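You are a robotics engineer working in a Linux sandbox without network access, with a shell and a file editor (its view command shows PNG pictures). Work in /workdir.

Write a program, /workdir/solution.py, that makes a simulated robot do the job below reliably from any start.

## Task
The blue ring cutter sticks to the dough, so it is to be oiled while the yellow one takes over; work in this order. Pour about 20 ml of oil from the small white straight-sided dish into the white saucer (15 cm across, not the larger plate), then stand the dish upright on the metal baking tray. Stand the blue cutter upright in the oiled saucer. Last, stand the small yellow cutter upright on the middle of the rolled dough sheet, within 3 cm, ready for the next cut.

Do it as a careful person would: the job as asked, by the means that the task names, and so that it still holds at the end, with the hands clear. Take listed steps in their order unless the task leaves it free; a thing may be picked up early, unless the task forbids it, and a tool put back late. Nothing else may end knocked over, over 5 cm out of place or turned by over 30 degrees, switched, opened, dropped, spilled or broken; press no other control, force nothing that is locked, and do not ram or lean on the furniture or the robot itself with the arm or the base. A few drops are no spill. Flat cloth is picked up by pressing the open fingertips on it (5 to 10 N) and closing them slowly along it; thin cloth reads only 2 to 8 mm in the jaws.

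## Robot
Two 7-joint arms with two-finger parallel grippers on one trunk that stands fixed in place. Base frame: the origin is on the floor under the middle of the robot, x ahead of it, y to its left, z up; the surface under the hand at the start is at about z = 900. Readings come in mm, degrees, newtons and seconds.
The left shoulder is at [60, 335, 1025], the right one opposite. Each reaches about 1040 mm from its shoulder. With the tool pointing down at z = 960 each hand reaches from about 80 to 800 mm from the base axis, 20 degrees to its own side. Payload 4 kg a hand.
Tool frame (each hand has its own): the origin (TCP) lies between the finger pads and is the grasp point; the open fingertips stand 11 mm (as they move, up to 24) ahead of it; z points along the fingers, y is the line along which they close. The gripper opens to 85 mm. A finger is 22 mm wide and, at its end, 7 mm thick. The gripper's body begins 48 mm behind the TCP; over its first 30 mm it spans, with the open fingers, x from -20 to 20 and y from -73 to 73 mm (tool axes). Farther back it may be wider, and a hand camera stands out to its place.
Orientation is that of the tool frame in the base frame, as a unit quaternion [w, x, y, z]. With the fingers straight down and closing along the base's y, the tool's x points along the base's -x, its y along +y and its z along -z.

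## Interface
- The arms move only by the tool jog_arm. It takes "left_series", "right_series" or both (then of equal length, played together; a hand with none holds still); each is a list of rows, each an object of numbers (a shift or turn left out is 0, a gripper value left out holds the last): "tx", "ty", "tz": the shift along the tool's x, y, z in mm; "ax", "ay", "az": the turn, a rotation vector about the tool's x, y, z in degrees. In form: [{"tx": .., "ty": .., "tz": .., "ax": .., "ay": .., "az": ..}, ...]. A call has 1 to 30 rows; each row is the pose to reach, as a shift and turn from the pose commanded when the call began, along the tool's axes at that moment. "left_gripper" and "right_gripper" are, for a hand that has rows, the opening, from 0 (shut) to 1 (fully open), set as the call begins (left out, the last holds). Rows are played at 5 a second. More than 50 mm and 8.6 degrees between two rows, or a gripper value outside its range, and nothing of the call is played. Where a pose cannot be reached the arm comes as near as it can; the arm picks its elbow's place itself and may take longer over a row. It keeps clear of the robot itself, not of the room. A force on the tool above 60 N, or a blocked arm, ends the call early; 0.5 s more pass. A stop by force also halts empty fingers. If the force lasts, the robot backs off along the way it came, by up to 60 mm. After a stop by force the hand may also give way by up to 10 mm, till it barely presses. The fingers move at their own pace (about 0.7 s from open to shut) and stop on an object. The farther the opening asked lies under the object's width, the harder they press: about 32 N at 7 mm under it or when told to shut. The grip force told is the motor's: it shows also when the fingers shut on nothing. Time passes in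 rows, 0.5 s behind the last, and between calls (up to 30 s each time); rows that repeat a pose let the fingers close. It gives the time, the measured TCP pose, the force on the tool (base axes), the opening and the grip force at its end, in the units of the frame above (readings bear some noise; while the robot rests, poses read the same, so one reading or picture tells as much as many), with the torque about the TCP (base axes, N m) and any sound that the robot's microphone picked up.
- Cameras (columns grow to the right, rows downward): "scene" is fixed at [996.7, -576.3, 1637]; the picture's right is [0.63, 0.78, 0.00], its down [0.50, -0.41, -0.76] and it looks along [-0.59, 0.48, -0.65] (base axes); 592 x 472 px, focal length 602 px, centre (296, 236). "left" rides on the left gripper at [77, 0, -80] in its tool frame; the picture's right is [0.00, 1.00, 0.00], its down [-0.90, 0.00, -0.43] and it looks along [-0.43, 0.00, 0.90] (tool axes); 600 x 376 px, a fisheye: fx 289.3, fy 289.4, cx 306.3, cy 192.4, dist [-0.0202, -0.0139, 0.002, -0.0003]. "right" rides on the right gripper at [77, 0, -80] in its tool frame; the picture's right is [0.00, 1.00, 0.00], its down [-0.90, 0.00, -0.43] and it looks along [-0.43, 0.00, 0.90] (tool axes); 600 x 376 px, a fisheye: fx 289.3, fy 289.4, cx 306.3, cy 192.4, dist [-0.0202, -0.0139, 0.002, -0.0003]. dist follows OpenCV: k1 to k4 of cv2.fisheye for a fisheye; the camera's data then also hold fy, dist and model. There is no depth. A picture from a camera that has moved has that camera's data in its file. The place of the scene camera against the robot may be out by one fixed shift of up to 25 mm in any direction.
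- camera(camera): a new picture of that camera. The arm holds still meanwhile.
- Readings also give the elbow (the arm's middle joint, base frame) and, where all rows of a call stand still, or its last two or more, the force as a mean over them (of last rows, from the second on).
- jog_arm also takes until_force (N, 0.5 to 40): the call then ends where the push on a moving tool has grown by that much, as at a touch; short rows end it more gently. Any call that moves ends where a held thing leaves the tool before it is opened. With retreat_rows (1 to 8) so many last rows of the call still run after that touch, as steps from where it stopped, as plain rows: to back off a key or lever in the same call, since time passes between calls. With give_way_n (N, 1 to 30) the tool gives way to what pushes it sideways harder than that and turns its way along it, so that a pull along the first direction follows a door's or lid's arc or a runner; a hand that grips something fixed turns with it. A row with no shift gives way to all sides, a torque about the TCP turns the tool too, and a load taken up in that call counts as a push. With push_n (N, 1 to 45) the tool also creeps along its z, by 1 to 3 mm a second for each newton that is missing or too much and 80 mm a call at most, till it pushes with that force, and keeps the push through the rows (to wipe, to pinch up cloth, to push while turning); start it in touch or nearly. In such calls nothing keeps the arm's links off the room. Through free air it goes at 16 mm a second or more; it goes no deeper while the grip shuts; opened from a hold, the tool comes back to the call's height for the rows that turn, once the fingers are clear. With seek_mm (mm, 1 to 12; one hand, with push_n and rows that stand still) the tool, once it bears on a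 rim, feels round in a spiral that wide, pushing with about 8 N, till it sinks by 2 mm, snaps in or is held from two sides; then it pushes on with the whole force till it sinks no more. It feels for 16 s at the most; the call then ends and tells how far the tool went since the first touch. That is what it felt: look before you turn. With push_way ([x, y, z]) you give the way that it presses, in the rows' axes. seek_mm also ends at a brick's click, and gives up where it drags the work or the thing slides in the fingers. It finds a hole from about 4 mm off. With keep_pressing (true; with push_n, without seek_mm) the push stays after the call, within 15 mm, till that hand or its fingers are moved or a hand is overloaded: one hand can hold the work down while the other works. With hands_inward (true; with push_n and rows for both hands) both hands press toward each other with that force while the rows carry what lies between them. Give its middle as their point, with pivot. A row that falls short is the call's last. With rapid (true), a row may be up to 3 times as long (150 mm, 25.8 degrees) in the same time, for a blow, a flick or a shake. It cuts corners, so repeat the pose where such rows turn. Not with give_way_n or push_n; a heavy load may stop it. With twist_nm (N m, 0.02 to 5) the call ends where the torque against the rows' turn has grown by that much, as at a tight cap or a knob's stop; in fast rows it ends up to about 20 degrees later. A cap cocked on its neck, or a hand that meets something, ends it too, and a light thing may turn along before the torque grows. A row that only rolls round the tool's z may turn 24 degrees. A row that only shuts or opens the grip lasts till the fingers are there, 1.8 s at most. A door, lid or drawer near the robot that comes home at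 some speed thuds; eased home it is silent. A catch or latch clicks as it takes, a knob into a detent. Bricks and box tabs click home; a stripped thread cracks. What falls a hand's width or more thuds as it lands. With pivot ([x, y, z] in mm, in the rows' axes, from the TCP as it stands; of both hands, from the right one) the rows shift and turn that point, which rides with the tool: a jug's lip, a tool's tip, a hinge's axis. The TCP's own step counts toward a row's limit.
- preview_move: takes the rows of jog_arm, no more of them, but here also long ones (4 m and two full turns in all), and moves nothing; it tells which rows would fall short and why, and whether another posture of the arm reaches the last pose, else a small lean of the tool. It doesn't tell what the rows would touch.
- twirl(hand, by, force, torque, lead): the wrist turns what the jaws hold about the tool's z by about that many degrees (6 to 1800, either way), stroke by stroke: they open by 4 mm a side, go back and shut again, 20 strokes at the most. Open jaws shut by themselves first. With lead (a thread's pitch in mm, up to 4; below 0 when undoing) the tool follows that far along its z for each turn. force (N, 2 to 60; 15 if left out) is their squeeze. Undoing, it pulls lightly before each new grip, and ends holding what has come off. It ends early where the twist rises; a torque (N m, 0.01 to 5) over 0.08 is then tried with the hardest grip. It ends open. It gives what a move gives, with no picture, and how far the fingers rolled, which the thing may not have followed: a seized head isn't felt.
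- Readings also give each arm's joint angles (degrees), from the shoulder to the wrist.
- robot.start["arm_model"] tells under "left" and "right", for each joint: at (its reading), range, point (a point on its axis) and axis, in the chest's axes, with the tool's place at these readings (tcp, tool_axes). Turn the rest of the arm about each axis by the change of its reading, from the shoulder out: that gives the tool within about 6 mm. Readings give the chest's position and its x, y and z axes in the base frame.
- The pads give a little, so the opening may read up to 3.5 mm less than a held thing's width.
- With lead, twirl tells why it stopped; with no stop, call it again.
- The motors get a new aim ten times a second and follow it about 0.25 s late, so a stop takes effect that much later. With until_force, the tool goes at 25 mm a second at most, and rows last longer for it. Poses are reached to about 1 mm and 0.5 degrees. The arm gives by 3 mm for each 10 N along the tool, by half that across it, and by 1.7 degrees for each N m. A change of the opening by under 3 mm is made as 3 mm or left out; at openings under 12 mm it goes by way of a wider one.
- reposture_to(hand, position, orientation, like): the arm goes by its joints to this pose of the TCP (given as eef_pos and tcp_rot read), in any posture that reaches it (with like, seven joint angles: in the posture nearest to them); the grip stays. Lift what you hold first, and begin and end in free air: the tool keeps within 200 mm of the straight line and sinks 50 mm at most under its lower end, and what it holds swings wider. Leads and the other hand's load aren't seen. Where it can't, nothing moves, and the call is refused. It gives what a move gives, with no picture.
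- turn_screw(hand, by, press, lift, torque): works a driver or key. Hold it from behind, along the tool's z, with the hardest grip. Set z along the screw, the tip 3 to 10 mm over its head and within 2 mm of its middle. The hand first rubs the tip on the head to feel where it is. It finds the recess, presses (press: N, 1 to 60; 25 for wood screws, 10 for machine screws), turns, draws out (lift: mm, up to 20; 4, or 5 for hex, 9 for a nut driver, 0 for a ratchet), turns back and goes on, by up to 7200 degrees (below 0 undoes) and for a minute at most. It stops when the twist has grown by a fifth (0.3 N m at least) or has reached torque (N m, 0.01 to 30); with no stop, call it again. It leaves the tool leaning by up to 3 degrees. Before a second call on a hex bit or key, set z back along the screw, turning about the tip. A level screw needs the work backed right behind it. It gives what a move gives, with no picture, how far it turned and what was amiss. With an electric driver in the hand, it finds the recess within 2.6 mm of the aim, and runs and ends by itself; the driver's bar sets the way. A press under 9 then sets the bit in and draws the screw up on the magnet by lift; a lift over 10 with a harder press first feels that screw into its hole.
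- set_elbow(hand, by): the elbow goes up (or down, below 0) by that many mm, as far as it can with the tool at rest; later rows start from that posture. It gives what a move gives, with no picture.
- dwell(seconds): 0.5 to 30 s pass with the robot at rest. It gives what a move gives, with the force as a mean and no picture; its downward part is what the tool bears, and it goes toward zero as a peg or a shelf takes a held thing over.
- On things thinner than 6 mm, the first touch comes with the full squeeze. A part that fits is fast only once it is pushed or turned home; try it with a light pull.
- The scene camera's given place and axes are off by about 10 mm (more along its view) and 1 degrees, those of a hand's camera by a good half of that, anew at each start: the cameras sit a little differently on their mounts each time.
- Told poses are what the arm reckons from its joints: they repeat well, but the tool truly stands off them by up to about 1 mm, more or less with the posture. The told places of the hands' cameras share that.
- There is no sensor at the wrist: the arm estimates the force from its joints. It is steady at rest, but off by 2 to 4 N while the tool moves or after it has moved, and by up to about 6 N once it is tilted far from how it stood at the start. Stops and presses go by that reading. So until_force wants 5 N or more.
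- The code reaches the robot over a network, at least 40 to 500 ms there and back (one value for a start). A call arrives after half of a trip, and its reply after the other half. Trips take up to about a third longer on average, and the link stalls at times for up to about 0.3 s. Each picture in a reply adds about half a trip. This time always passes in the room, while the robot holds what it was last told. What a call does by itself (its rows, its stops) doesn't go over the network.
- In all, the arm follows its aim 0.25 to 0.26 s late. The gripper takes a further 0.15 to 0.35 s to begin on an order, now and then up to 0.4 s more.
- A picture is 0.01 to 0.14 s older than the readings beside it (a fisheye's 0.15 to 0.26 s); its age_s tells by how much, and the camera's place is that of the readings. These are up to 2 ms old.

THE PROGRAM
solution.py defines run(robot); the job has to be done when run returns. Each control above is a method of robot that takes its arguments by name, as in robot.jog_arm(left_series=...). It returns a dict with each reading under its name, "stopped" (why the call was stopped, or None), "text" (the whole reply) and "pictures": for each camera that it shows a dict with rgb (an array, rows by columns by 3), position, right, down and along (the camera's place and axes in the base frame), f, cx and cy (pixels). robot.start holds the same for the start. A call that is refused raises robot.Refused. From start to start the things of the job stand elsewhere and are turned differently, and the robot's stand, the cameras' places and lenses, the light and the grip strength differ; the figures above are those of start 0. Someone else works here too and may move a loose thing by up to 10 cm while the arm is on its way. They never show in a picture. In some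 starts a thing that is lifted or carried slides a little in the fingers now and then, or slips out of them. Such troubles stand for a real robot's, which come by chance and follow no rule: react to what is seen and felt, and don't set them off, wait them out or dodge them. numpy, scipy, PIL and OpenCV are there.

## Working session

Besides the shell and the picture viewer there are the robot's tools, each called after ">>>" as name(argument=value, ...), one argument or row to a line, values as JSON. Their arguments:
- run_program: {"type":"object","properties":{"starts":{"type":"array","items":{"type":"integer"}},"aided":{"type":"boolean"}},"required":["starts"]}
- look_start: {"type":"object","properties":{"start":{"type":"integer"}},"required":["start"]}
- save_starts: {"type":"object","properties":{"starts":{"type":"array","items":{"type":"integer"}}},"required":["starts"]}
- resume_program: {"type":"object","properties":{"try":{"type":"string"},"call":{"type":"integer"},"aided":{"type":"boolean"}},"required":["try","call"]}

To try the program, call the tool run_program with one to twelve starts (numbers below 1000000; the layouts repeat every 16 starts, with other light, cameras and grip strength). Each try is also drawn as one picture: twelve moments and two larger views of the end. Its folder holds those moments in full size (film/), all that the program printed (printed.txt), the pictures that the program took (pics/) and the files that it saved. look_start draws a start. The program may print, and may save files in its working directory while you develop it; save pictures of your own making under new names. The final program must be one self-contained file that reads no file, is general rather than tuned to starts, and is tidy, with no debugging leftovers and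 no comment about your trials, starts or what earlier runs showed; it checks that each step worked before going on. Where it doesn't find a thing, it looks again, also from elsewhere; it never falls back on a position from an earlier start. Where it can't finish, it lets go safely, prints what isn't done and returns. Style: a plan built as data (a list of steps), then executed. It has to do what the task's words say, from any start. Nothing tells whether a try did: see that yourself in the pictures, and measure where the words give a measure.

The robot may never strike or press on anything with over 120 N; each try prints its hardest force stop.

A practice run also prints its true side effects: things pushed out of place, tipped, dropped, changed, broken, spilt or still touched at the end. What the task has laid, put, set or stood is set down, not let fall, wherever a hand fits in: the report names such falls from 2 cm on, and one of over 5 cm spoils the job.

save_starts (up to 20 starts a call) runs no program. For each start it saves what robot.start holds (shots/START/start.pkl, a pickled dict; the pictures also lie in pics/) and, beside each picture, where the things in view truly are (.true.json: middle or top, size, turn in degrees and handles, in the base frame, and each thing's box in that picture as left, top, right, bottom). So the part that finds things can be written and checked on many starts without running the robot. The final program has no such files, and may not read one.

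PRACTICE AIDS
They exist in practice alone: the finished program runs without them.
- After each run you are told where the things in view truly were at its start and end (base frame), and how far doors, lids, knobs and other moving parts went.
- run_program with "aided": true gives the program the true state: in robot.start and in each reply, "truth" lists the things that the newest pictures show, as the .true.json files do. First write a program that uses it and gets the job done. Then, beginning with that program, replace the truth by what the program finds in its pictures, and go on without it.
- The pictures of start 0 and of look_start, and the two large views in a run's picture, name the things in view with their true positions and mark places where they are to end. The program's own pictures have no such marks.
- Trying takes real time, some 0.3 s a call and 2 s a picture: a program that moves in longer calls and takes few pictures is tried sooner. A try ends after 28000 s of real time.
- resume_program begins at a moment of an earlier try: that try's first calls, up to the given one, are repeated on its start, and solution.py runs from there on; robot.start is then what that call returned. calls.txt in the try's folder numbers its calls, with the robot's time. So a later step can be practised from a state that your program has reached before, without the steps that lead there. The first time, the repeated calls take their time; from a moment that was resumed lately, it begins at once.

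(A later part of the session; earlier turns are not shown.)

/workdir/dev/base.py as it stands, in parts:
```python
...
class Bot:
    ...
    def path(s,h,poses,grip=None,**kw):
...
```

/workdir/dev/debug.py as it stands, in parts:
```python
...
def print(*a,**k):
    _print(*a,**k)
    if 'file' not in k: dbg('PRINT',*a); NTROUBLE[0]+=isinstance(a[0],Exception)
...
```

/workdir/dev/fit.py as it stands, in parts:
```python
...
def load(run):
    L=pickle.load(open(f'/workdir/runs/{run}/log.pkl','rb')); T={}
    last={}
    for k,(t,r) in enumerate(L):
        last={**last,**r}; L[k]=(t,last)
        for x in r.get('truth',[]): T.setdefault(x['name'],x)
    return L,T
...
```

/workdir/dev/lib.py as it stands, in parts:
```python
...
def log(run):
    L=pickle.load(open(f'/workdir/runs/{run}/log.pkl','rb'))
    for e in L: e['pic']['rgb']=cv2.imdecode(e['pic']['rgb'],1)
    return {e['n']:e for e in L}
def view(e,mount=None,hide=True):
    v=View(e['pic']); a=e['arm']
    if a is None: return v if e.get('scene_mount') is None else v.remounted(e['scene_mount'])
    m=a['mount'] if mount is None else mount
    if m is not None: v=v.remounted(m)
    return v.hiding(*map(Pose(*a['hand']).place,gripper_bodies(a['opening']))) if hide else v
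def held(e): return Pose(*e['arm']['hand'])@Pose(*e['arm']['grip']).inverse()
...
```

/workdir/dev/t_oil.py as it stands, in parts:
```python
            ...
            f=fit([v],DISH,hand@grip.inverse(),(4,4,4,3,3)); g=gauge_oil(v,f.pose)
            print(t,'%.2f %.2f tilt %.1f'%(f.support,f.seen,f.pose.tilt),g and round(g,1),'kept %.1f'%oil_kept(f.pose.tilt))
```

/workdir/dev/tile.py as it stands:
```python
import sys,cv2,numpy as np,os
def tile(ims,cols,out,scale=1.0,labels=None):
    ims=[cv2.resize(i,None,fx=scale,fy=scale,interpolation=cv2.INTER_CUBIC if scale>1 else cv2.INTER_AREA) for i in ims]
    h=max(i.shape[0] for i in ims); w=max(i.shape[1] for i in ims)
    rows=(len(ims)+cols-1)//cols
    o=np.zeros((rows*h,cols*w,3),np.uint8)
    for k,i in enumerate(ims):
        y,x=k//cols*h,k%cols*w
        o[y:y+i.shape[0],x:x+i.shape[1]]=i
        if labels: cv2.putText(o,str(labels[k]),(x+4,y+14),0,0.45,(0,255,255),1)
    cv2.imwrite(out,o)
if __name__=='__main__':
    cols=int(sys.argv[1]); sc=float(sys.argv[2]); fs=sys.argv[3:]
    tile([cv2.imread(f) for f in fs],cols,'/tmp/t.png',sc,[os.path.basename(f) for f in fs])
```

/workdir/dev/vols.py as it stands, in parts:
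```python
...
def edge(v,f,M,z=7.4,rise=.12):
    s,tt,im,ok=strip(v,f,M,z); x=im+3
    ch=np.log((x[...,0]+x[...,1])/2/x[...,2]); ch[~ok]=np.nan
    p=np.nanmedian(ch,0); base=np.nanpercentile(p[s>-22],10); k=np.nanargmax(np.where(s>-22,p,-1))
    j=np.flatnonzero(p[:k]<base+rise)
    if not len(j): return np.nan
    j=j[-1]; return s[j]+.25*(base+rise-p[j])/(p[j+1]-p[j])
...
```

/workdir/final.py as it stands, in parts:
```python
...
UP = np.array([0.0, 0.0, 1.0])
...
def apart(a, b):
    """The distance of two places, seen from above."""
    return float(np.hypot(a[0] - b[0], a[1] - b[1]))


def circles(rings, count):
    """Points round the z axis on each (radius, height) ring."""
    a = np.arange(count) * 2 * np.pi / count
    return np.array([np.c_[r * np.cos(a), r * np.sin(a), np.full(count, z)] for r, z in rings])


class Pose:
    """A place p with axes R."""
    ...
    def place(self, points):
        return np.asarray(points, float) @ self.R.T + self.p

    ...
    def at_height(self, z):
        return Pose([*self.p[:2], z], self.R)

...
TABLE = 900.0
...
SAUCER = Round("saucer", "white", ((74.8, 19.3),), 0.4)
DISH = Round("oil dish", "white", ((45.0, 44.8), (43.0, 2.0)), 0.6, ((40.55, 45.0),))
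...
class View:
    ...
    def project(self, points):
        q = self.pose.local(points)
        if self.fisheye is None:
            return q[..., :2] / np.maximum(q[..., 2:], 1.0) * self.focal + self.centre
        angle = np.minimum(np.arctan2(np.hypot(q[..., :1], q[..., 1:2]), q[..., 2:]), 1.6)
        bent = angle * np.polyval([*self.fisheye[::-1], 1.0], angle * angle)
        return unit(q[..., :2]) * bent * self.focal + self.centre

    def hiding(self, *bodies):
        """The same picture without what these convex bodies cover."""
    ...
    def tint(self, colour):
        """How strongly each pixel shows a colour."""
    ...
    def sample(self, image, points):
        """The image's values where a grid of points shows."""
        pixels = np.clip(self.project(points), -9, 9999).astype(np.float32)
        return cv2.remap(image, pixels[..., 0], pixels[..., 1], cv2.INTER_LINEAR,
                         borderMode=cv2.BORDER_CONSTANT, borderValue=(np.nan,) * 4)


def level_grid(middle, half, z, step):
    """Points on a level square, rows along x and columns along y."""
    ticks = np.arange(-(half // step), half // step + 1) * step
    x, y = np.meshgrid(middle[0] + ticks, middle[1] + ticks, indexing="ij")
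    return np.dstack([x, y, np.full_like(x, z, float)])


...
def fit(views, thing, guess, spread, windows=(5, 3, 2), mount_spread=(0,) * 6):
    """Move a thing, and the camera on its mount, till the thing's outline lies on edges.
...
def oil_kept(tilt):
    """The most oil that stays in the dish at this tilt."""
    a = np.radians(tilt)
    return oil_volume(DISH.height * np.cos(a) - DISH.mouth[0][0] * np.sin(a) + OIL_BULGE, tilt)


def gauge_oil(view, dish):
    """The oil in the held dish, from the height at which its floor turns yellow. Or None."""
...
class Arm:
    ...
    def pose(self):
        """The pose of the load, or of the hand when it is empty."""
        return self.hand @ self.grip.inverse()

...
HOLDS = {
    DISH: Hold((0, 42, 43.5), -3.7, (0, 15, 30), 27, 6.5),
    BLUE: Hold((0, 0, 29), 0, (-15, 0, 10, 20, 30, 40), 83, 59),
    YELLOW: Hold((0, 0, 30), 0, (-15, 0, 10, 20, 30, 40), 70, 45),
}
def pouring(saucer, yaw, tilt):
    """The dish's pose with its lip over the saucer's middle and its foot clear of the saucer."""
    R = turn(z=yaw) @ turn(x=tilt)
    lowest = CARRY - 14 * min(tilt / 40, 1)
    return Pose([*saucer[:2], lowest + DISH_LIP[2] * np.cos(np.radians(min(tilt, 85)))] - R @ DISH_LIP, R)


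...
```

View /tmp/t.png

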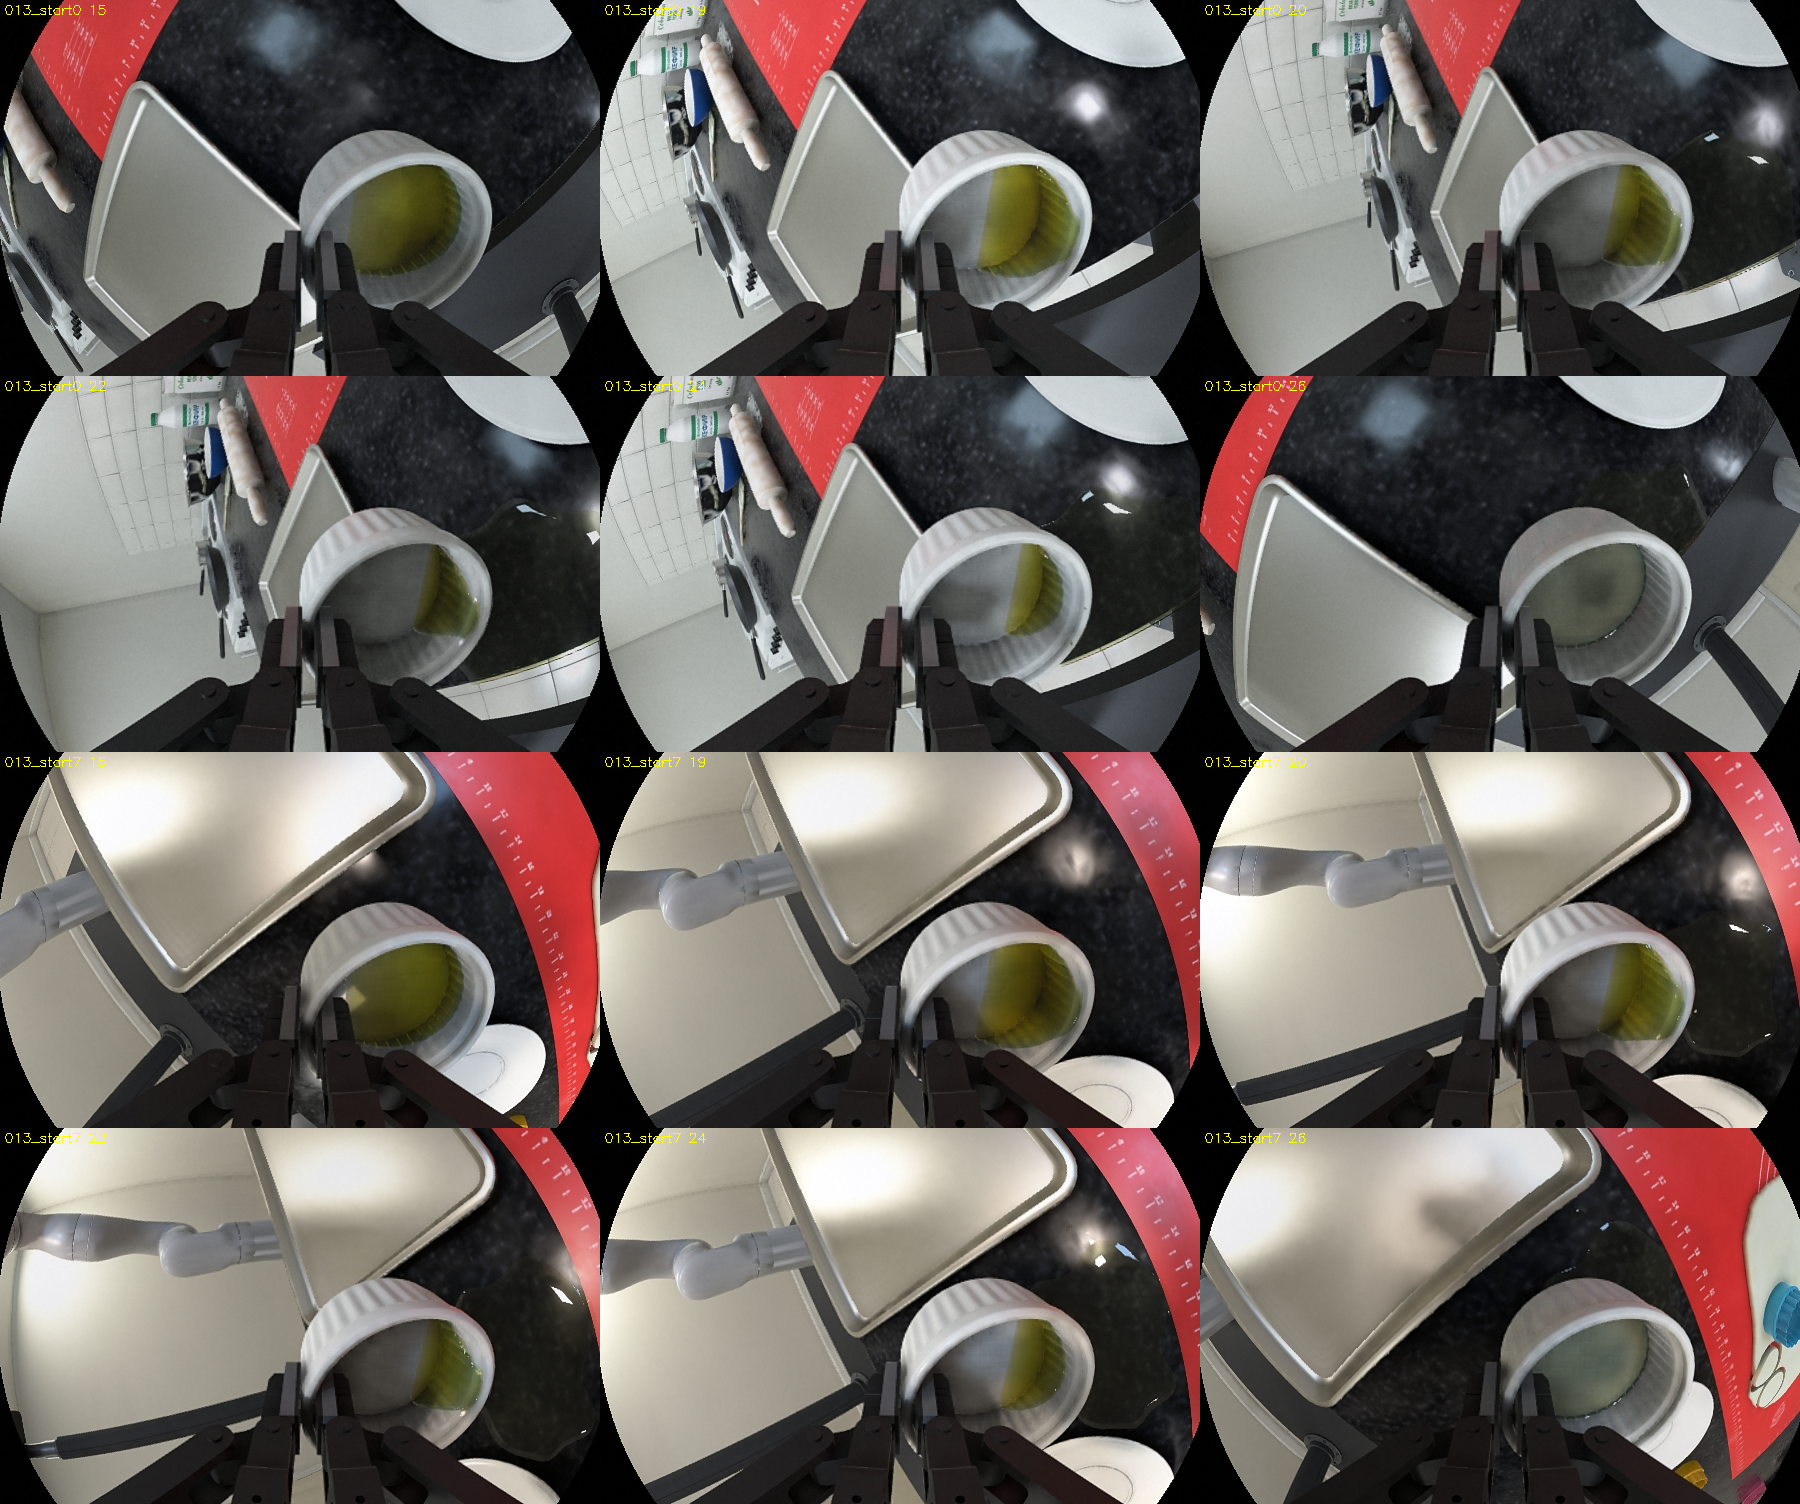

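```bash
cd /workdir; grep -h "gauge" runs/012_start5/debug.txt | head -12; cat > /tmp/a.py <<'E'
import sys,time; sys.path.insert(0,'/workdir/dev')
from lib import *
ims=[];lab=[]
for run in ('012_start0','012_start3','012_start5','012_start10'):
    L=log(run); ns=[n for n,e in L.items() if 'tilt_dish' in e['stack']][-8:]
    for n in (ns[1],ns[3],ns[5],ns[7]):
        e=L[n]; v=view(e).hiding(held(e).place(circles(DISH.outline,24))); s=Pose(*e['where']['saucer'])
        g=level_grid(s.p,85,TABLE+11,0.4); im=np.nan_to_num(v.sample(v.rgb,g))[...,::-1].astype(np.uint8).copy()
        ims.append(im); lab.append(f'{run} {n} tilt {held(e).tilt:.0f}')
tile(ims,4,'/tmp/t.png',1,lab)
E
python3 /tmp/a.py
```

```text
  71.8 p15    gauge tilt 18.2 26.4 kept 116.9
  75.8 p16    gauge tilt 23.7 26.4 kept 96.7
  79.7 p17    gauge tilt 30.0 27.0 kept 72.6
  83.7 p18    gauge tilt 34.4 27.9 kept 58.7
  87.8 p19    gauge tilt 43.3 28.1 kept 37.6
  97.0 p20    gauge tilt 62.7 11.8 kept 12.6
 102.6 p21    gauge tilt 66.7 8.9 kept 9.5
 107.9 p22    gauge tilt 70.3 7.4 kept 7.0
 112.3 p23    gauge tilt 58.4 6.7 kept 16.7
 116.4 p24    gauge tilt 50.1 7.2 kept 26.6
 120.6 p25    gauge tilt 42.1 6.7 kept 40.1
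 126.5 p26    gauge tilt 0.3 None kept 170.6
```

View /tmp/t.png

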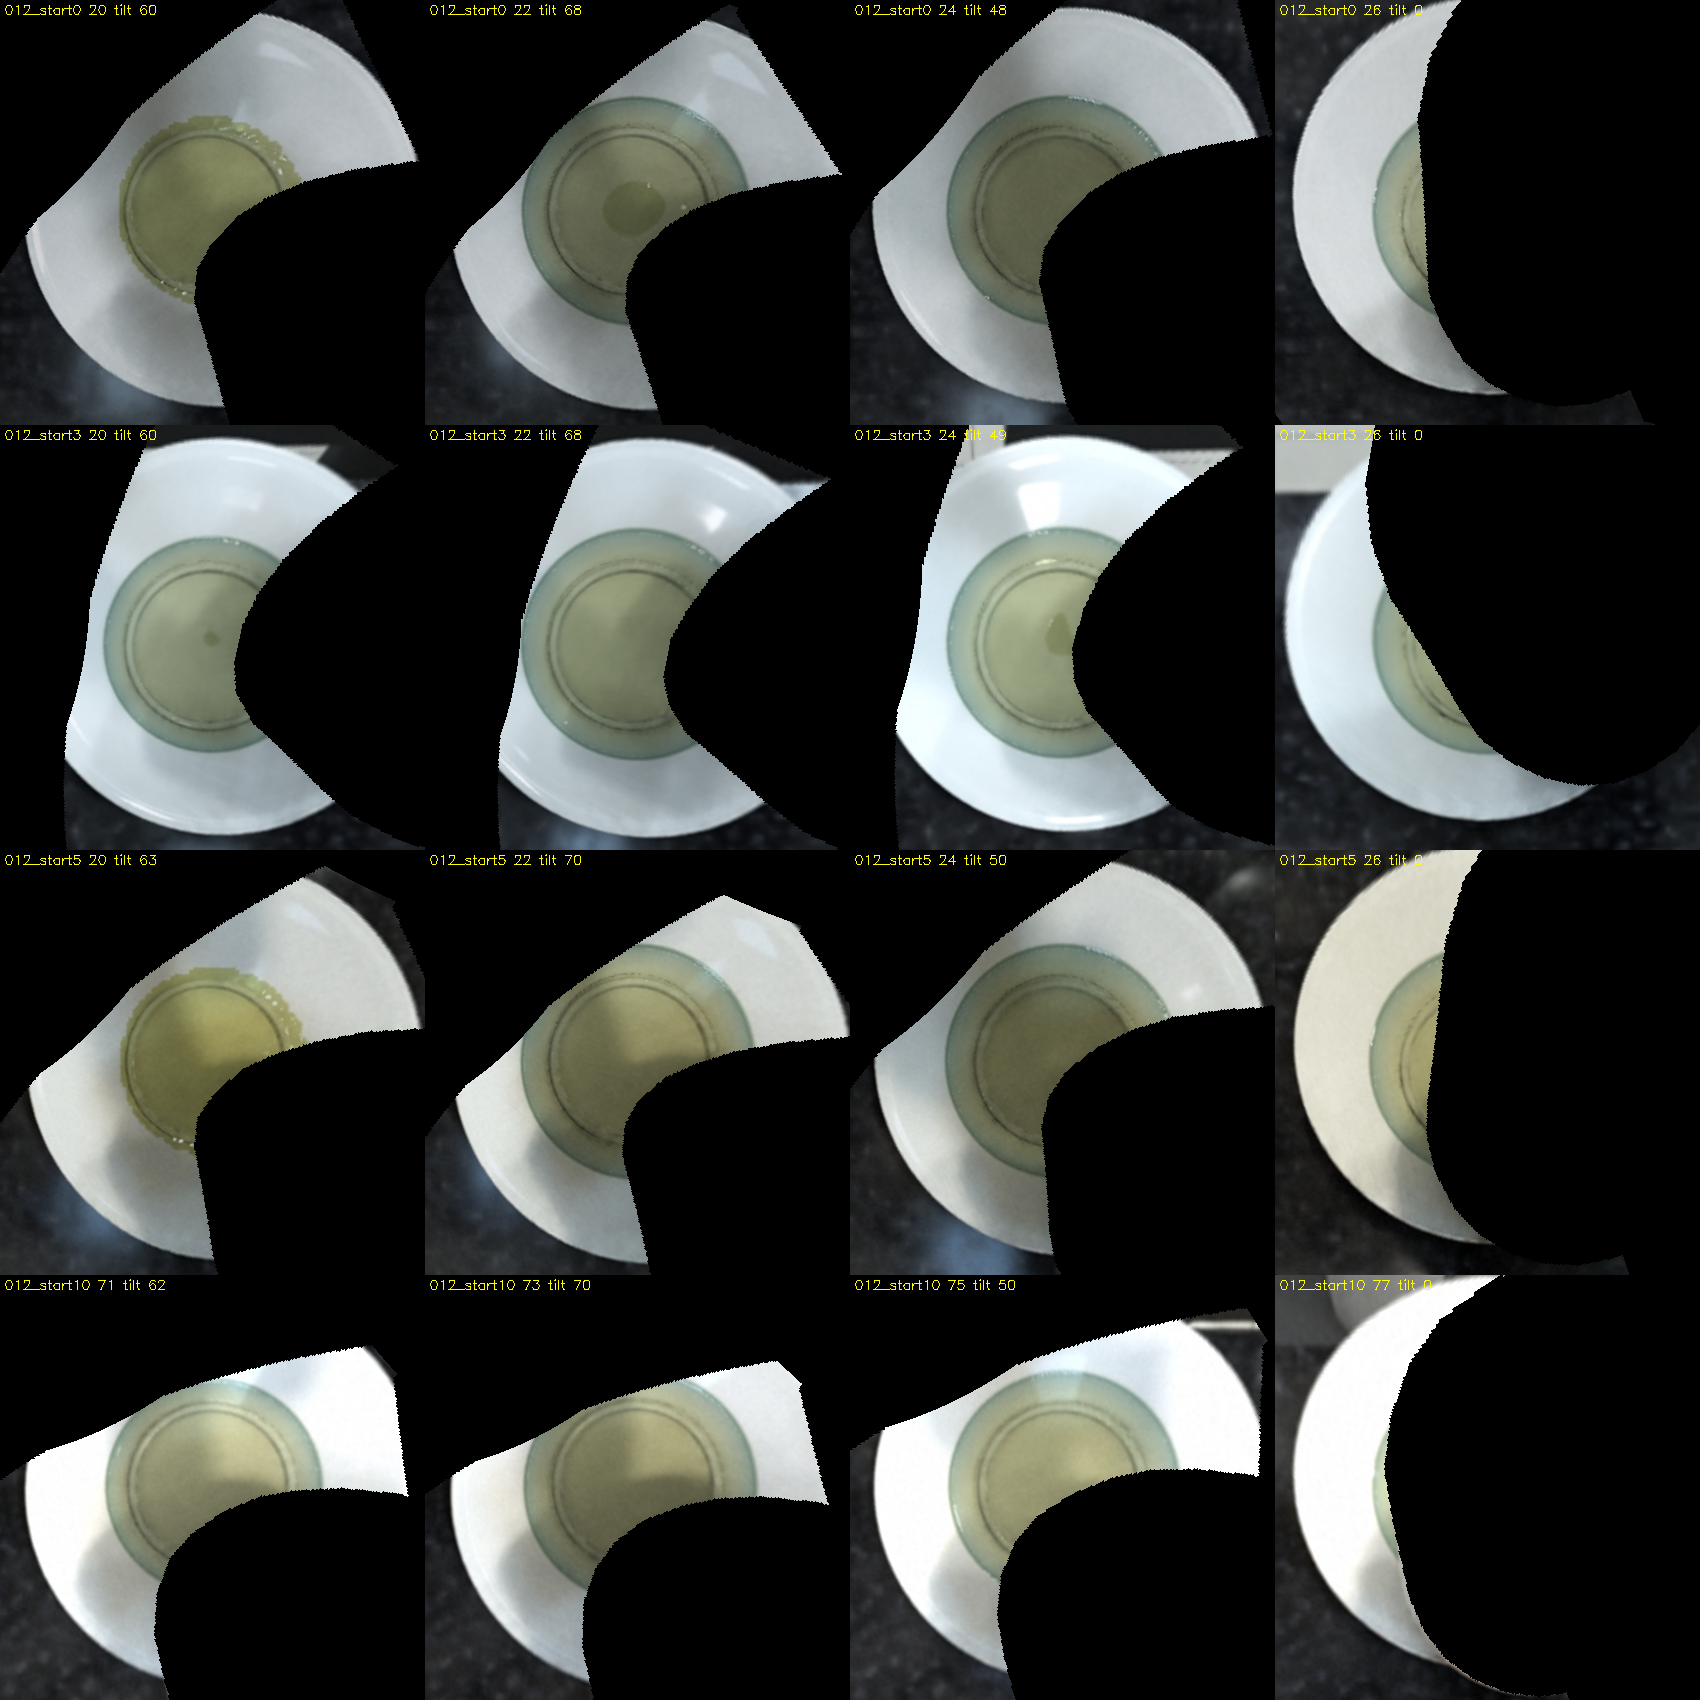

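```bash
cd /workdir; cat > dev/t_puddle.py <<'E'
import sys,time; sys.path.insert(0,'/workdir/dev')
from lib import *
def puddle(view,saucer):
    radii=np.arange(24,64,0.25)
    rays=saucer.place(circles([(r,np.interp(r,[30,74.8],[7.5,18.5])) for r in radii],72)).swapaxes(0,1)
    white=np.log(view.sample(view.tint('white'),rays)+10)
    rise=np.nan_to_num(gaussian_filter1d(white,2,axis=1,order=1))
    rise[:,radii<35]=0
    k=rise.argmax(1); strength=rise.max(1); edge=radii[k]
    ok=strength>0.012
    if ok.sum()<15: return None
    A=np.c_[np.ones(72),circles([(1,0)],72)[0,:,:2]][ok]; edge=edge[ok]
    x=np.array([np.median(edge),0,0])
    for s in (2,1,0.5,0.5):
        w=1/(1+((edge-A@x)/s)**2)**2
        x=np.linalg.solve((A.T*w)@A+np.diag([0,.3,.3]),(A.T*w)@edge)
    return np.round(x,2),(np.abs(edge-A@x)<0.6).sum(),ok.sum(),np.median(strength[ok]).round(3)
for run in sys.argv[1:]:
    L=log(run); ns=[n for n,e in L.items() if 'tilt_dish' in e['stack']]
    for n in ns:
        e=L[n]; v=view(e).hiding(held(e).place(circles(DISH.outline,24))); s=Pose(*e['where']['saucer']).at_height(TABLE); s.R=np.eye(3)
        f=fit([v],SAUCER,s,(4,4,1.5,0,0),(6,3,2))
        print(run,n,'tilt %.1f kept %.1f'%(held(e).tilt,oil_kept(held(e).tilt)),'gauge %.1f'%(gauge_oil(view(e),held(e)) or -1),'saucer',np.round(f.pose.p-s.p,1),'%.2f %.2f'%(f.support,f.seen),puddle(v,s))
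E
python3 dev/t_puddle.py 012_start0 012_start3 012_start5 012_start10 011_start0
```

```text
012_start0 15 tilt 17.6 kept 119.0 gauge 25.4 saucer [0.2 0.1 0.9] 1.00 0.58 (array([35.24,  0.32,  0.15]), np.int64(18), np.int64(18), np.float32(0.055))
012_start0 16 tilt 24.2 kept 94.8 gauge 27.4 saucer [ 0.  -0.   0.9] 1.00 0.60 (array([35.  ,  0.32, -0.12]), np.int64(19), np.int64(19), np.float32(0.062))
012_start0 17 tilt 30.0 kept 72.7 gauge 28.6 saucer [-0.   0.1  1.3] 1.00 0.64 (array([34.99,  0.05, -0.05]), np.int64(24), np.int64(25), np.float32(0.047))
012_start0 18 tilt 35.9 kept 54.4 gauge 29.4 saucer [ 0.1 -0.   1.2] 1.00 0.53 (array([35.15,  0.08, -0.08]), np.int64(21), np.int64(23), np.float32(0.045))
012_start0 19 tilt 41.9 kept 40.5 gauge 28.7 saucer [-0.4 -0.4  1.1] 1.00 0.48 (array([35.09, -0.15, -0.43]), np.int64(26), np.int64(29), np.float32(0.042))
012_start0 20 tilt 59.8 kept 15.3 gauge 16.6 saucer [-0.8 -0.7  1. ] 0.81 0.32 (array([37.75, -0.95,  0.3 ]), np.int64(32), np.int64(48), np.float32(0.063))
012_start0 21 tilt 65.0 kept 10.7 gauge 10.2 saucer [-0.7 -0.7  0.8] 0.65 0.26 (array([48.34, -0.45, -0.73]), np.int64(27), np.int64(51), np.float32(0.061))
012_start0 22 tilt 67.9 kept 8.6 gauge 8.2 saucer [-0.6 -0.8  0.7] 0.62 0.25 (array([45.72, -0.49, -0.6 ]), np.int64(38), np.int64(51), np.float32(0.08))
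012_start0 23 tilt 55.6 kept 19.7 gauge 7.6 saucer [-0.4 -0.7  1. ] 0.91 0.36 (array([45.96, -0.24, -0.52]), np.int64(42), np.int64(48), np.float32(0.08))
012_start0 24 tilt 48.1 kept 29.6 gauge 7.8 saucer [-0.6 -0.5  1.1] 1.00 0.44 (array([45.94, -0.57, -0.5 ]), np.int64(42), np.int64(47), np.float32(0.08))
012_start0 25 tilt 40.0 kept 44.4 gauge 7.5 saucer [-0.1 -0.2  1.1] 1.00 0.49 (array([45.98, -0.25, -0.2 ]), np.int64(41), np.int64(45), np.float32(0.078))
012_start0 26 tilt 0.2 kept 170.6 gauge -1.0 saucer [0.4 0.  0.4] 1.00 0.47 (array([46.28,  0.47,  0.35]), np.int64(20), np.int64(23), np.float32(0.071))
012_start3 15 tilt 17.6 kept 118.9 gauge 30.5 saucer [0.6 0.1 0.2] 0.98 0.58 (array([35.69,  0.92,  0.81]), np.int64(17), np.int64(17), np.float32(0.028))
012_start3 16 tilt 24.1 kept 95.4 gauge 29.2 saucer [0.8 0.3 0.1] 1.00 0.60 (array([35.74,  1.04,  0.9 ]), np.int64(17), np.int64(19), np.float32(0.031))
012_start3 17 tilt 30.1 kept 72.4 gauge 27.3 saucer [ 1.1 -0.1 -0.1] 1.00 0.64 (array([35.66,  1.38,  0.53]), np.int64(21), np.int64(24), np.float32(0.031))
012_start3 18 tilt 35.9 kept 54.3 gauge 28.5 saucer [ 1.2 -0.2 -0. ] 1.00 0.55 (array([35.64,  1.48,  0.42]), np.int64(23), np.int64(27), np.float32(0.031))
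012_start3 19 tilt 42.1 kept 40.0 gauge 28.9 saucer [ 1.7 -0.   0. ] 0.98 0.49 (array([35.85,  1.69,  0.54]), np.int64(22), np.int64(22), np.float32(0.03))
012_start3 20 tilt 60.3 kept 14.8 gauge 13.8 saucer [2.5 0.3 0.3] 0.97 0.42 (array([43.51,  2.68, -0.08]), np.int64(50), np.int64(50), np.float32(0.071))
012_start3 21 tilt 65.5 kept 10.4 gauge 9.3 saucer [2.4 0.2 0.4] 1.00 0.41 (array([45.31,  2.41, -0.1 ]), np.int64(51), np.int64(52), np.float32(0.072))
012_start3 22 tilt 68.5 kept 8.2 gauge 7.9 saucer [2.7 0.2 0.3] 0.97 0.41 (array([46.46,  2.66, -0.17]), np.int64(43), np.int64(51), np.float32(0.073))
012_start3 23 tilt 56.7 kept 18.5 gauge 8.0 saucer [2.4 0.2 0.2] 0.98 0.43 (array([4.626e+01, 2.470e+00, 4.000e-02]), np.int64(49), np.int64(50), np.float32(0.071))
012_start3 24 tilt 48.6 kept 28.8 gauge 7.9 saucer [ 1.9 -0.1  0.1] 0.98 0.45 (array([46.27,  2.12, -0.07]), np.int64(48), np.int64(48), np.float32(0.07))
012_start3 25 tilt 40.7 kept 42.9 gauge 6.9 saucer [ 1.6 -0.1  0.1] 1.00 0.49 (array([46.24,  1.94,  0.08]), np.int64(45), np.int64(45), np.float32(0.07))
012_start3 26 tilt 0.4 kept 170.6 gauge -1.0 saucer [0.3 0.4 0.6] 1.00 0.48 (array([46.21,  0.88,  0.41]), np.int64(22), np.int64(25), np.float32(0.065))
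012_start5 15 tilt 18.4 kept 116.0 gauge 26.6 saucer [-0.3 -0.   0.6] 1.00 0.58 (array([35.32,  0.48,  0.07]), np.int64(19), np.int64(21), np.float32(0.071))
012_start5 16 tilt 23.6 kept 97.2 gauge 26.4 saucer [-0.4 -0.2  0.5] 1.00 0.60 (array([35.33,  0.45, -0.06]), np.int64(22), np.int64(22), np.float32(0.067))
012_start5 17 tilt 30.1 kept 72.4 gauge 26.9 saucer [-0.7 -0.2  0.3] 1.00 0.56 (array([35.11,  0.13, -0.12]), np.int64(23), np.int64(25), np.float32(0.052))
012_start5 18 tilt 35.8 kept 54.5 gauge 27.8 saucer [-0.5 -0.2 -0.2] 1.00 0.49 (array([34.9 ,  0.32, -0.54]), np.int64(25), np.int64(26), np.float32(0.048))
012_start5 19 tilt 42.0 kept 40.2 gauge 28.4 saucer [-0.5  0.  -0.2] 1.00 0.41 (array([35.19, -0.15, -0.32]), np.int64(29), np.int64(31), np.float32(0.049))
012_start5 20 tilt 62.6 kept 12.7 gauge 11.8 saucer [-0.   0.7 -0.2] 0.94 0.38 (array([37.87, -0.54,  1.09]), np.int64(41), np.int64(50), np.float32(0.067))
012_start5 21 tilt 67.0 kept 9.2 gauge 8.8 saucer [ 0.3  0.6 -0.3] 0.83 0.33 (array([48.6 , -0.18, -0.17]), np.int64(16), np.int64(52), np.float32(0.062))
012_start5 22 tilt 70.3 kept 7.0 gauge 7.9 saucer [0.2 0.6 0. ] 0.57 0.23 (array([46.81, -0.19, -0.12]), np.int64(32), np.int64(52), np.float32(0.069))
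012_start5 23 tilt 58.1 kept 16.9 gauge 6.9 saucer [ 0.   0.4 -0.3] 0.94 0.38 (array([46.78, -0.12, -0.25]), np.int64(35), np.int64(49), np.float32(0.067))
012_start5 24 tilt 50.3 kept 26.3 gauge 6.5 saucer [-0.3  0.1 -0.3] 0.99 0.40 (array([46.78, -0.34, -0.39]), np.int64(47), np.int64(48), np.float32(0.074))
012_start5 25 tilt 42.1 kept 40.0 gauge 6.9 saucer [-0.4 -0.2  0.1] 1.00 0.43 (array([46.9 , -0.29, -0.42]), np.int64(37), np.int64(45), np.float32(0.072))
012_start5 26 tilt 0.3 kept 170.6 gauge -1.0 saucer [0.2 0.  1.3] 1.00 0.48 (array([47.01,  0.13, -0.22]), np.int64(22), np.int64(27), np.float32(0.069))
012_start10 15 tilt 18.0 kept 117.7 gauge 27.2 saucer [0.5 0.3 0.4] 1.00 0.58 None
012_start10 16 tilt 24.0 kept 95.6 gauge 27.4 saucer [0.5 0.5 0.8] 1.00 0.61 None
012_start10 17 tilt 29.9 kept 72.9 gauge 26.7 saucer [0.4 0.8 0.9] 1.00 0.54 None
012_start10 18 tilt 36.3 kept 53.4 gauge 27.7 saucer [0.2 0.7 1. ] 1.00 0.41 (array([35.,  0.,  0.]), np.int64(15), np.int64(15), np.float32(0.019))
012_start10 19 tilt 41.8 kept 40.6 gauge 27.2 saucer [0.1 0.7 1.2] 0.89 0.35 (array([35., -0., -0.]), np.int64(18), np.int64(18), np.float32(0.018))
012_start10 27 tilt 17.8 kept 118.2 gauge 12.2 saucer [0.1 0.7 0.5] 1.00 0.59 (array([40.85,  0.05,  0.1 ]), np.int64(25), np.int64(27), np.float32(0.053))
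012_start10 28 tilt 24.2 kept 94.9 gauge 14.6 saucer [0.3 0.5 0.9] 1.00 0.61 (array([40.99,  0.  ,  0.  ]), np.int64(27), np.int64(32), np.float32(0.053))
012_start10 29 tilt 29.7 kept 73.6 gauge 16.0 saucer [0.1 0.8 1. ] 1.00 0.56 (array([4.107e+01, 1.000e-02, 3.300e-01]), np.int64(32), np.int64(36), np.float32(0.054))
012_start10 30 tilt 36.2 kept 53.7 gauge 15.7 saucer [-0.1  0.8  1.2] 1.00 0.45 (array([41.04, -0.25,  0.35]), np.int64(34), np.int64(39), np.float32(0.057))
012_start10 31 tilt 42.0 kept 40.2 gauge 15.9 saucer [-0.3  0.7  1.4] 0.96 0.39 (array([41.07, -0.24,  0.41]), np.int64(40), np.int64(42), np.float32(0.058))
012_start10 32 tilt 47.9 kept 29.8 gauge 16.8 saucer [-0.3  0.8  1.3] 0.83 0.33 (array([41.05, -0.17,  0.52]), np.int64(41), np.int64(43), np.float32(0.059))
012_start10 40 tilt 18.5 kept 115.8 gauge 11.9 saucer [0.5 0.7 0.5] 1.00 0.59 (array([40.84,  0.3 ,  0.13]), np.int64(24), np.int64(27), np.float32(0.053))
012_start10 41 tilt 23.6 kept 97.0 gauge 14.2 saucer [0.6 1.  0.9] 1.00 0.61 (array([40.91,  0.12,  0.37]), np.int64(29), np.int64(32), np.float32(0.053))
012_start10 42 tilt 29.9 kept 73.0 gauge 15.2 saucer [0.3 0.7 1. ] 1.00 0.54 (array([40.97,  0.09,  0.21]), np.int64(34), np.int64(36), np.float32(0.055))
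012_start10 43 tilt 36.1 kept 53.8 gauge 16.6 saucer [0.5 1.  1. ] 1.00 0.41 (array([41.06,  0.32,  0.51]), np.int64(36), np.int64(39), np.float32(0.057))
012_start10 44 tilt 42.2 kept 39.8 gauge 16.2 saucer [0.1 0.7 1. ] 0.91 0.36 (array([41.07,  0.13,  0.34]), np.int64(40), np.int64(43), np.float32(0.058))
012_start10 52 tilt 18.2 kept 117.0 gauge 11.8 saucer [0.2 0.6 0.5] 1.00 0.59 (array([40.98,  0.18,  0.17]), np.int64(27), np.int64(29), np.float32(0.051))
012_start10 53 tilt 23.9 kept 95.9 gauge 15.1 saucer [0.4 0.8 0.7] 1.00 0.61 (array([41.1 ,  0.28,  0.43]), np.int64(30), np.int64(34), np.float32(0.052))
012_start10 54 tilt 29.9 kept 73.2 gauge 14.5 saucer [0.2 0.7 0.8] 1.00 0.59 (array([ 4.095e+01, -1.000e-02,  2.100e-01]), np.int64(33), np.int64(37), np.float32(0.053))
012_start10 55 tilt 36.2 kept 53.5 gauge 15.8 saucer [-0.2  0.7  1.1] 1.00 0.48 (array([41.01, -0.39,  0.29]), np.int64(36), np.int64(40), np.float32(0.055))
012_start10 56 tilt 41.9 kept 40.4 gauge 16.9 saucer [-0.2  0.4  0.9] 0.99 0.40 (array([ 4.114e+01, -1.000e-02,  1.400e-01]), np.int64(38), np.int64(43), np.float32(0.058))
012_start10 64 tilt 17.8 kept 118.2 gauge 11.9 saucer [0.3 0.5 0.7] 1.00 0.58 (array([40.91,  0.11,  0.05]), np.int64(23), np.int64(24), np.float32(0.053))
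012_start10 65 tilt 24.3 kept 94.4 gauge 14.2 saucer [0.3 0.8 0.7] 1.00 0.62 (array([40.87, -0.05,  0.18]), np.int64(27), np.int64(31), np.float32(0.051))
012_start10 66 tilt 29.8 kept 73.5 gauge 14.6 saucer [0.2 0.9 0.9] 1.00 0.60 (array([ 4.101e+01, -4.000e-02,  3.400e-01]), np.int64(34), np.int64(36), np.float32(0.054))
012_start10 67 tilt 36.1 kept 53.8 gauge 16.7 saucer [0.2 0.9 0.9] 1.00 0.45 (array([ 4.097e+01, -1.000e-02,  3.300e-01]), np.int64(34), np.int64(38), np.float32(0.056))
012_start10 68 tilt 41.6 kept 41.1 gauge 15.2 saucer [0.  0.8 1.1] 0.96 0.39 (array([41.08,  0.  ,  0.37]), np.int64(39), np.int64(41), np.float32(0.06))
012_start10 69 tilt 48.2 kept 29.4 gauge 15.5 saucer [-0.1  0.6  1.2] 0.78 0.31 (array([41.12, -0.08,  0.31]), np.int64(42), np.int64(44), np.float32(0.06))
012_start10 70 tilt 54.0 kept 21.5 gauge 16.9 saucer [-0.4  0.7  1.2] 0.68 0.27 (array([41.11, -0.25,  0.45]), np.int64(45), np.int64(45), np.float32(0.059))
012_start10 71 tilt 61.8 kept 13.5 gauge 11.9 saucer [-0.4  0.8  1. ] 0.62 0.25 (array([43.52, -0.16,  0.62]), np.int64(37), np.int64(49), np.float32(0.061))
012_start10 72 tilt 67.4 kept 8.9 gauge 7.4 saucer [ 0.1  0.7 -0. ] 0.52 0.21 (array([48.85, -0.13,  0.56]), np.int64(29), np.int64(50), np.float32(0.057))
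012_start10 73 tilt 69.9 kept 7.2 gauge 6.5 saucer [0.  0.8 0. ] 0.52 0.21 (array([46.46, -0.38,  0.76]), np.int64(30), np.int64(45), np.float32(0.063))
012_start10 74 tilt 58.0 kept 17.1 gauge 7.0 saucer [-0.2  0.6  1.3] 0.65 0.26 (array([4.635e+01, 4.000e-02, 5.400e-01]), np.int64(34), np.int64(47), np.float32(0.059))
012_start10 75 tilt 50.0 kept 26.8 gauge 6.0 saucer [-0.3  0.7  1.1] 0.78 0.31 (array([46.25, -0.3 ,  0.48]), np.int64(46), np.int64(46), np.float32(0.06))
012_start10 76 tilt 42.2 kept 39.8 gauge 6.3 saucer [-0.2  0.8  1. ] 0.94 0.38 (array([46.26, -0.22,  0.55]), np.int64(40), np.int64(43), np.float32(0.059))
012_start10 77 tilt 0.5 kept 170.6 gauge -1.0 saucer [-0.5 -0.1 -0.3] 1.00 0.46 None
011_start0 15 tilt 17.9 kept 117.8 gauge 27.6 saucer [-0.1 -0.2  1. ] 1.00 0.57 (array([3.522e+01, 3.000e-01, 2.000e-02]), np.int64(19), np.int64(19), np.float32(0.056))
011_start0 16 tilt 22.1 kept 102.9 gauge 29.1 saucer [-0.2 -0.3  0.9] 1.00 0.60 (array([35.15,  0.14, -0.22]), np.int64(20), np.int64(20), np.float32(0.056))
011_start0 17 tilt 25.7 kept 89.0 gauge 28.3 saucer [-0.3 -0.2  1.3] 1.00 0.61 (array([ 3.508e+01, -3.000e-02, -1.300e-01]), np.int64(21), np.int64(21), np.float32(0.06))
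011_start0 18 tilt 30.2 kept 72.1 gauge 27.1 saucer [-0.1 -0.3  1. ] 1.00 0.64 (array([35.08,  0.12, -0.3 ]), np.int64(21), np.int64(23), np.float32(0.05))
011_start0 19 tilt 33.9 kept 60.0 gauge 28.8 saucer [-0.4 -0.6  1. ] 1.00 0.58 (array([35.17, -0.26, -0.56]), np.int64(21), np.int64(22), np.float32(0.047))
011_start0 20 tilt 38.2 kept 48.6 gauge 28.4 saucer [-0.2 -0.4  1.1] 1.00 0.50 (array([35.72, -0.48,  0.15]), np.int64(21), np.int64(24), np.float32(0.046))
011_start0 21 tilt 42.0 kept 40.2 gauge 28.2 saucer [-0.4 -0.6  1.2] 1.00 0.48 (array([35.68, -0.48,  0.04]), np.int64(27), np.int64(30), np.float32(0.034))
011_start0 22 tilt 60.1 kept 15.0 gauge 15.2 saucer [-0.9 -0.8  0.8] 0.78 0.31 (array([37.61, -0.99,  0.05]), np.int64(31), np.int64(48), np.float32(0.063))
011_start0 23 tilt 65.3 kept 10.5 gauge 9.3 saucer [-1.  -0.9  0.6] 0.62 0.25 (array([48.39, -0.88, -1.11]), np.int64(26), np.int64(51), np.float32(0.063))
011_start0 24 tilt 68.0 kept 8.5 gauge 8.0 saucer [-1.1 -1.   0.5] 0.60 0.24 (array([48.89, -1.21, -0.66]), np.int64(20), np.int64(51), np.float32(0.06))
011_start0 25 tilt 56.5 kept 18.7 gauge 7.6 saucer [-0.9 -0.7  1. ] 0.83 0.33 (array([46.4 , -0.79, -0.63]), np.int64(43), np.int64(48), np.float32(0.08))
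011_start0 26 tilt 48.4 kept 29.1 gauge 7.0 saucer [-1.  -0.7  0.9] 1.00 0.43 (array([46.34, -0.92, -0.74]), np.int64(43), np.int64(47), np.float32(0.079))
011_start0 27 tilt 40.1 kept 44.2 gauge 7.0 saucer [-0.4 -0.4  0.9] 1.00 0.49 (array([46.37, -0.51, -0.5 ]), np.int64(41), np.int64(43), np.float32(0.077))
011_start0 28 tilt 0.2 kept 170.6 gauge -1.0 saucer [ 0.1 -0.4  0.5] 1.00 0.47 (array([4.678e+01, 1.000e-02, 5.000e-02]), np.int64(22), np.int64(23), np.float32(0.072))
```

```bash
cd /workdir; cat > /tmp/a.py <<'E'
import sys,time; sys.path.insert(0,'/workdir/dev')
from lib import *
from scipy.optimize import least_squares
grip=HOLDS[DISH].grip(15); s=np.array([330.,-272,900])
for yb in (-42,-12,18):
    print(yb,[(t,np.round((h:=pouring(s,-62+yb,t)@grip).place(309.5*UP)).astype(int).tolist(),round(apart(h.place(309.5*UP),(60,-332)))) for t in (40,50,60,70,80)])
L=log('012_start10')
for n in (19,32,70,71,73):
    h=Pose(*L[n]['arm']['hand']); print(n,np.round(h.place(309.5*UP)),round(apart(h.place(309.5*UP),(60,-332))),round(h.yaw),round(held(L[n]).tilt))
e=log('012_start0')[8]; v=view(e)
for z in (700,740,780):
    print(z,[np.round(least_squares(lambda q:v.project([q[0],q[1],z])-px,[0,0]).x) for px in ([213,192],[105,278],[346,165])])
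E
python3 /tmp/a.py; python3 - <<'E'
import pickle
s=pickle.load(open('/workdir/shots/0/start.pkl','rb')); print(s['arm_model']['right']); 
import numpy as np
for k in range(16):
    s=pickle.load(open(f'/workdir/shots/{k}/start.pkl','rb')); print(k,s['left_eef_pos'],s['left_joint angles'],s['right_eef_pos'],s['right_joint angles'])
E
```

```text
-42 [(40, [244, -168, 1256], 246), (50, [196, -156, 1227], 222), (60, [152, -145, 1189], 208), (70, [115, -136, 1143], 204), (80, [85, -128, 1090], 205)]
-12 [(40, [203, -225, 1256], 179), (50, [156, -239, 1227], 134), (60, [113, -251, 1189], 97), (70, [76, -262, 1143], 72), (80, [46, -270, 1090], 63)]
18 [(40, [197, -295, 1256], 142), (50, [162, -330, 1227], 102), (60, [131, -362, 1189], 78), (70, [105, -390, 1143], 73), (80, [83, -413, 1090], 84)]
19 [ 185. -226. 1244.] 164 -79 42
32 [ 157. -251. 1229.] 126 -79 48
70 [ 132. -246. 1208.] 112 -81 54
71 [ 102. -251. 1177.] 91 -83 62
73 [  73. -263. 1137.] 70 -84 70
700 [array([-140.,   65.]), array([ -19., -300.]), array([-14., 424.])]
740 [array([-92.,  37.]), array([  25., -311.]), array([ 29., 381.])]
780 [array([-43.,  10.]), array([  68., -323.]), array([ 72., 338.])]
{'at': [31.43, 2.28, 1.06, 74.28, -0.07, 103.38, 149.55], 'range': [[-175.0, 175.0], [-126.0, 126.0], [-175.0, 175.0], [2.0, 145.0], [-175.0, 175.0], [-117.0, 117.0], [-175.0, 175.0]], 'point': [[60.0, -330.0, -128.4], [62.8, -334.6, 0.0], [73.3, -335.7, 210.2], [77.2, -325.8, 420.4], [248.8, -217.8, 468.9], [337.6, -165.5, 493.5], [337.6, -165.2, 326.1]], 'axis': [[0.0, 0.0, 1.0], [-0.5214, 0.8533, 0.0], [-0.0339, -0.0207, -0.9992], [-0.5056, 0.8628, -0.0007], [-0.839, -0.4919, -0.2325], [-0.5058, 0.8626, 0.0004], [-0.0008, -0.0009, 1.0]], 'slides': [False, False, False, False, False, False, False], 'tcp': [337.8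, -165.1, 184.0], 'tool_axes': [[-1.0, 0.0012, -0.0008], [0.0012, 1.0, 0.0009], [0.0008, 0.0009, -1.0]]}
0 [436.7, 144.6, 1130.1] [4.7, 17.1, -30.9, 73.2, 8.7, 92.0, 145.8] [337.7, -165.1, 1208.7] [31.4, 2.3, 1.1, 74.3, -0.1, 103.4, 149.5]
1 [367.2, 83.2, 1158.4] [35.4, 11.3, -4.2, 73.2, 0.9, 95.5, 140.5] [335.8, -169.8, 1208.7] [30.9, 1.8, 1.0, 74.8, 0.0, 103.4, 150.1]
2 [360.5, 107.9, 1178.5] [31.4, 8.8, -6.0, 72.6, 1.0, 98.6, 142.7] [405.2, -217.4, 1131.0] [-34.9, 18.2, -73.0, 82.2, 17.3, 92.2, 143.4]
3 [460.1, -5.8, 1156.4] [38.5, 31.4, -3.2, 43.7, 1.7, 104.9, 139.2] [444.8, -428.5, 1130.8] [35.5, 19.7, 73.5, 79.6, -19.0, 94.4, -144.5]
4 [362.0, 103.5, 1173.7] [26.4, 9.6, -13.0, 72.8, 2.2, 97.9, 141.1] [305.4, -219.5, 1232.2] [73.4, -7.2, 41.2, 77.2, 5.0, 108.2, 149.1]
5 [370.7, 63.5, 1130.9] [38.3, 13.1, -2.9, 75.9, 0.7, 91.0, 138.9] [321.4, -195.5, 1218.4] [48.2, -1.9, 20.2, 76.6, 0.7, 105.2, 152.1]
6 [360.9, 105.9, 1163.1] [37.2, 8.4, 0.9, 75.8, -0.2, 95.7, 143.7] [320.3, -197.8, 1232.9] [40.9, -1.4, 13.8, 73.4, 0.4, 107.9, 152.8]
7 [438.9, 136.2, 1131.1] [8.2, 17.4, -27.4, 72.1, 7.9, 92.3, 145.9] [434.0, -327.1, 1131.3] [122.6, -34.4, 79.3, 83.6, 34.5, 101.2, 142.1]
8 [370.2, 66.2, 1130.8] [38.0, 12.9, -2.8, 76.2, 0.6, 90.9, 139.2] [437.3, -391.0, 1131.1] [46.1, 18.2, 78.0, 82.3, -17.8, 93.6, -149.8]
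9 [441.2, 127.5, 1131.3] [8.0, 18.7, -29.9, 70.8, 9.2, 92.8, 144.0] [424.2, -177.5, 1155.5] [-5.3, 14.5, -38.4, 72.9, 8.9, 95.6, 148.6]
10 [373.1, 48.1, 1252.2] [43.1, 19.4, 2.5, 44.1, -0.9, 116.5, 138.8] [299.0, -228.8, 1219.0] [77.7, -10.4, 42.5, 81.2, 7.2, 106.3, 146.3]
11 [346.7, 145.8, 1165.3] [20.3, 4.3, -13.5, 80.3, 1.0, 95.5, 146.4] [411.0, -206.8, 1131.0] [-26.9, 15.8, -62.1, 80.9, 14.0, 91.4, 146.1]
12 [421.6, 183.8, 1131.1] [1.5, 12.0, -26.3, 78.6, 5.3, 90.5, 152.8] [325.0, -189.8, 1225.8] [33.8, -0.3, 6.1, 73.7, 0.0, 106.6, 152.3]
13 [368.8, 74.1, 1163.2] [38.9, 12.2, -0.6, 71.1, 0.0, 96.7, 140.4] [362.2, -283.7, 1204.7] [99.1, -11.6, 74.2, 79.2, 11.5, 103.7, 157.6]
14 [539.4, 64.1, 1130.8] [23.7, 36.0, -13.9, 41.2, 8.3, 103.5, 146.9] [459.3, -393.1, 1131.2] [39.4, 20.6, 72.7, 78.5, -19.8, 94.8, -149.5]
15 [371.5, 57.6, 1131.4] [41.2, 13.7, 0.3, 75.0, -0.1, 91.3, 139.1] [355.6, -291.4, 1173.9] [99.3, -17.5, 68.1, 86.5, 16.5, 99.9, 150.8]
```

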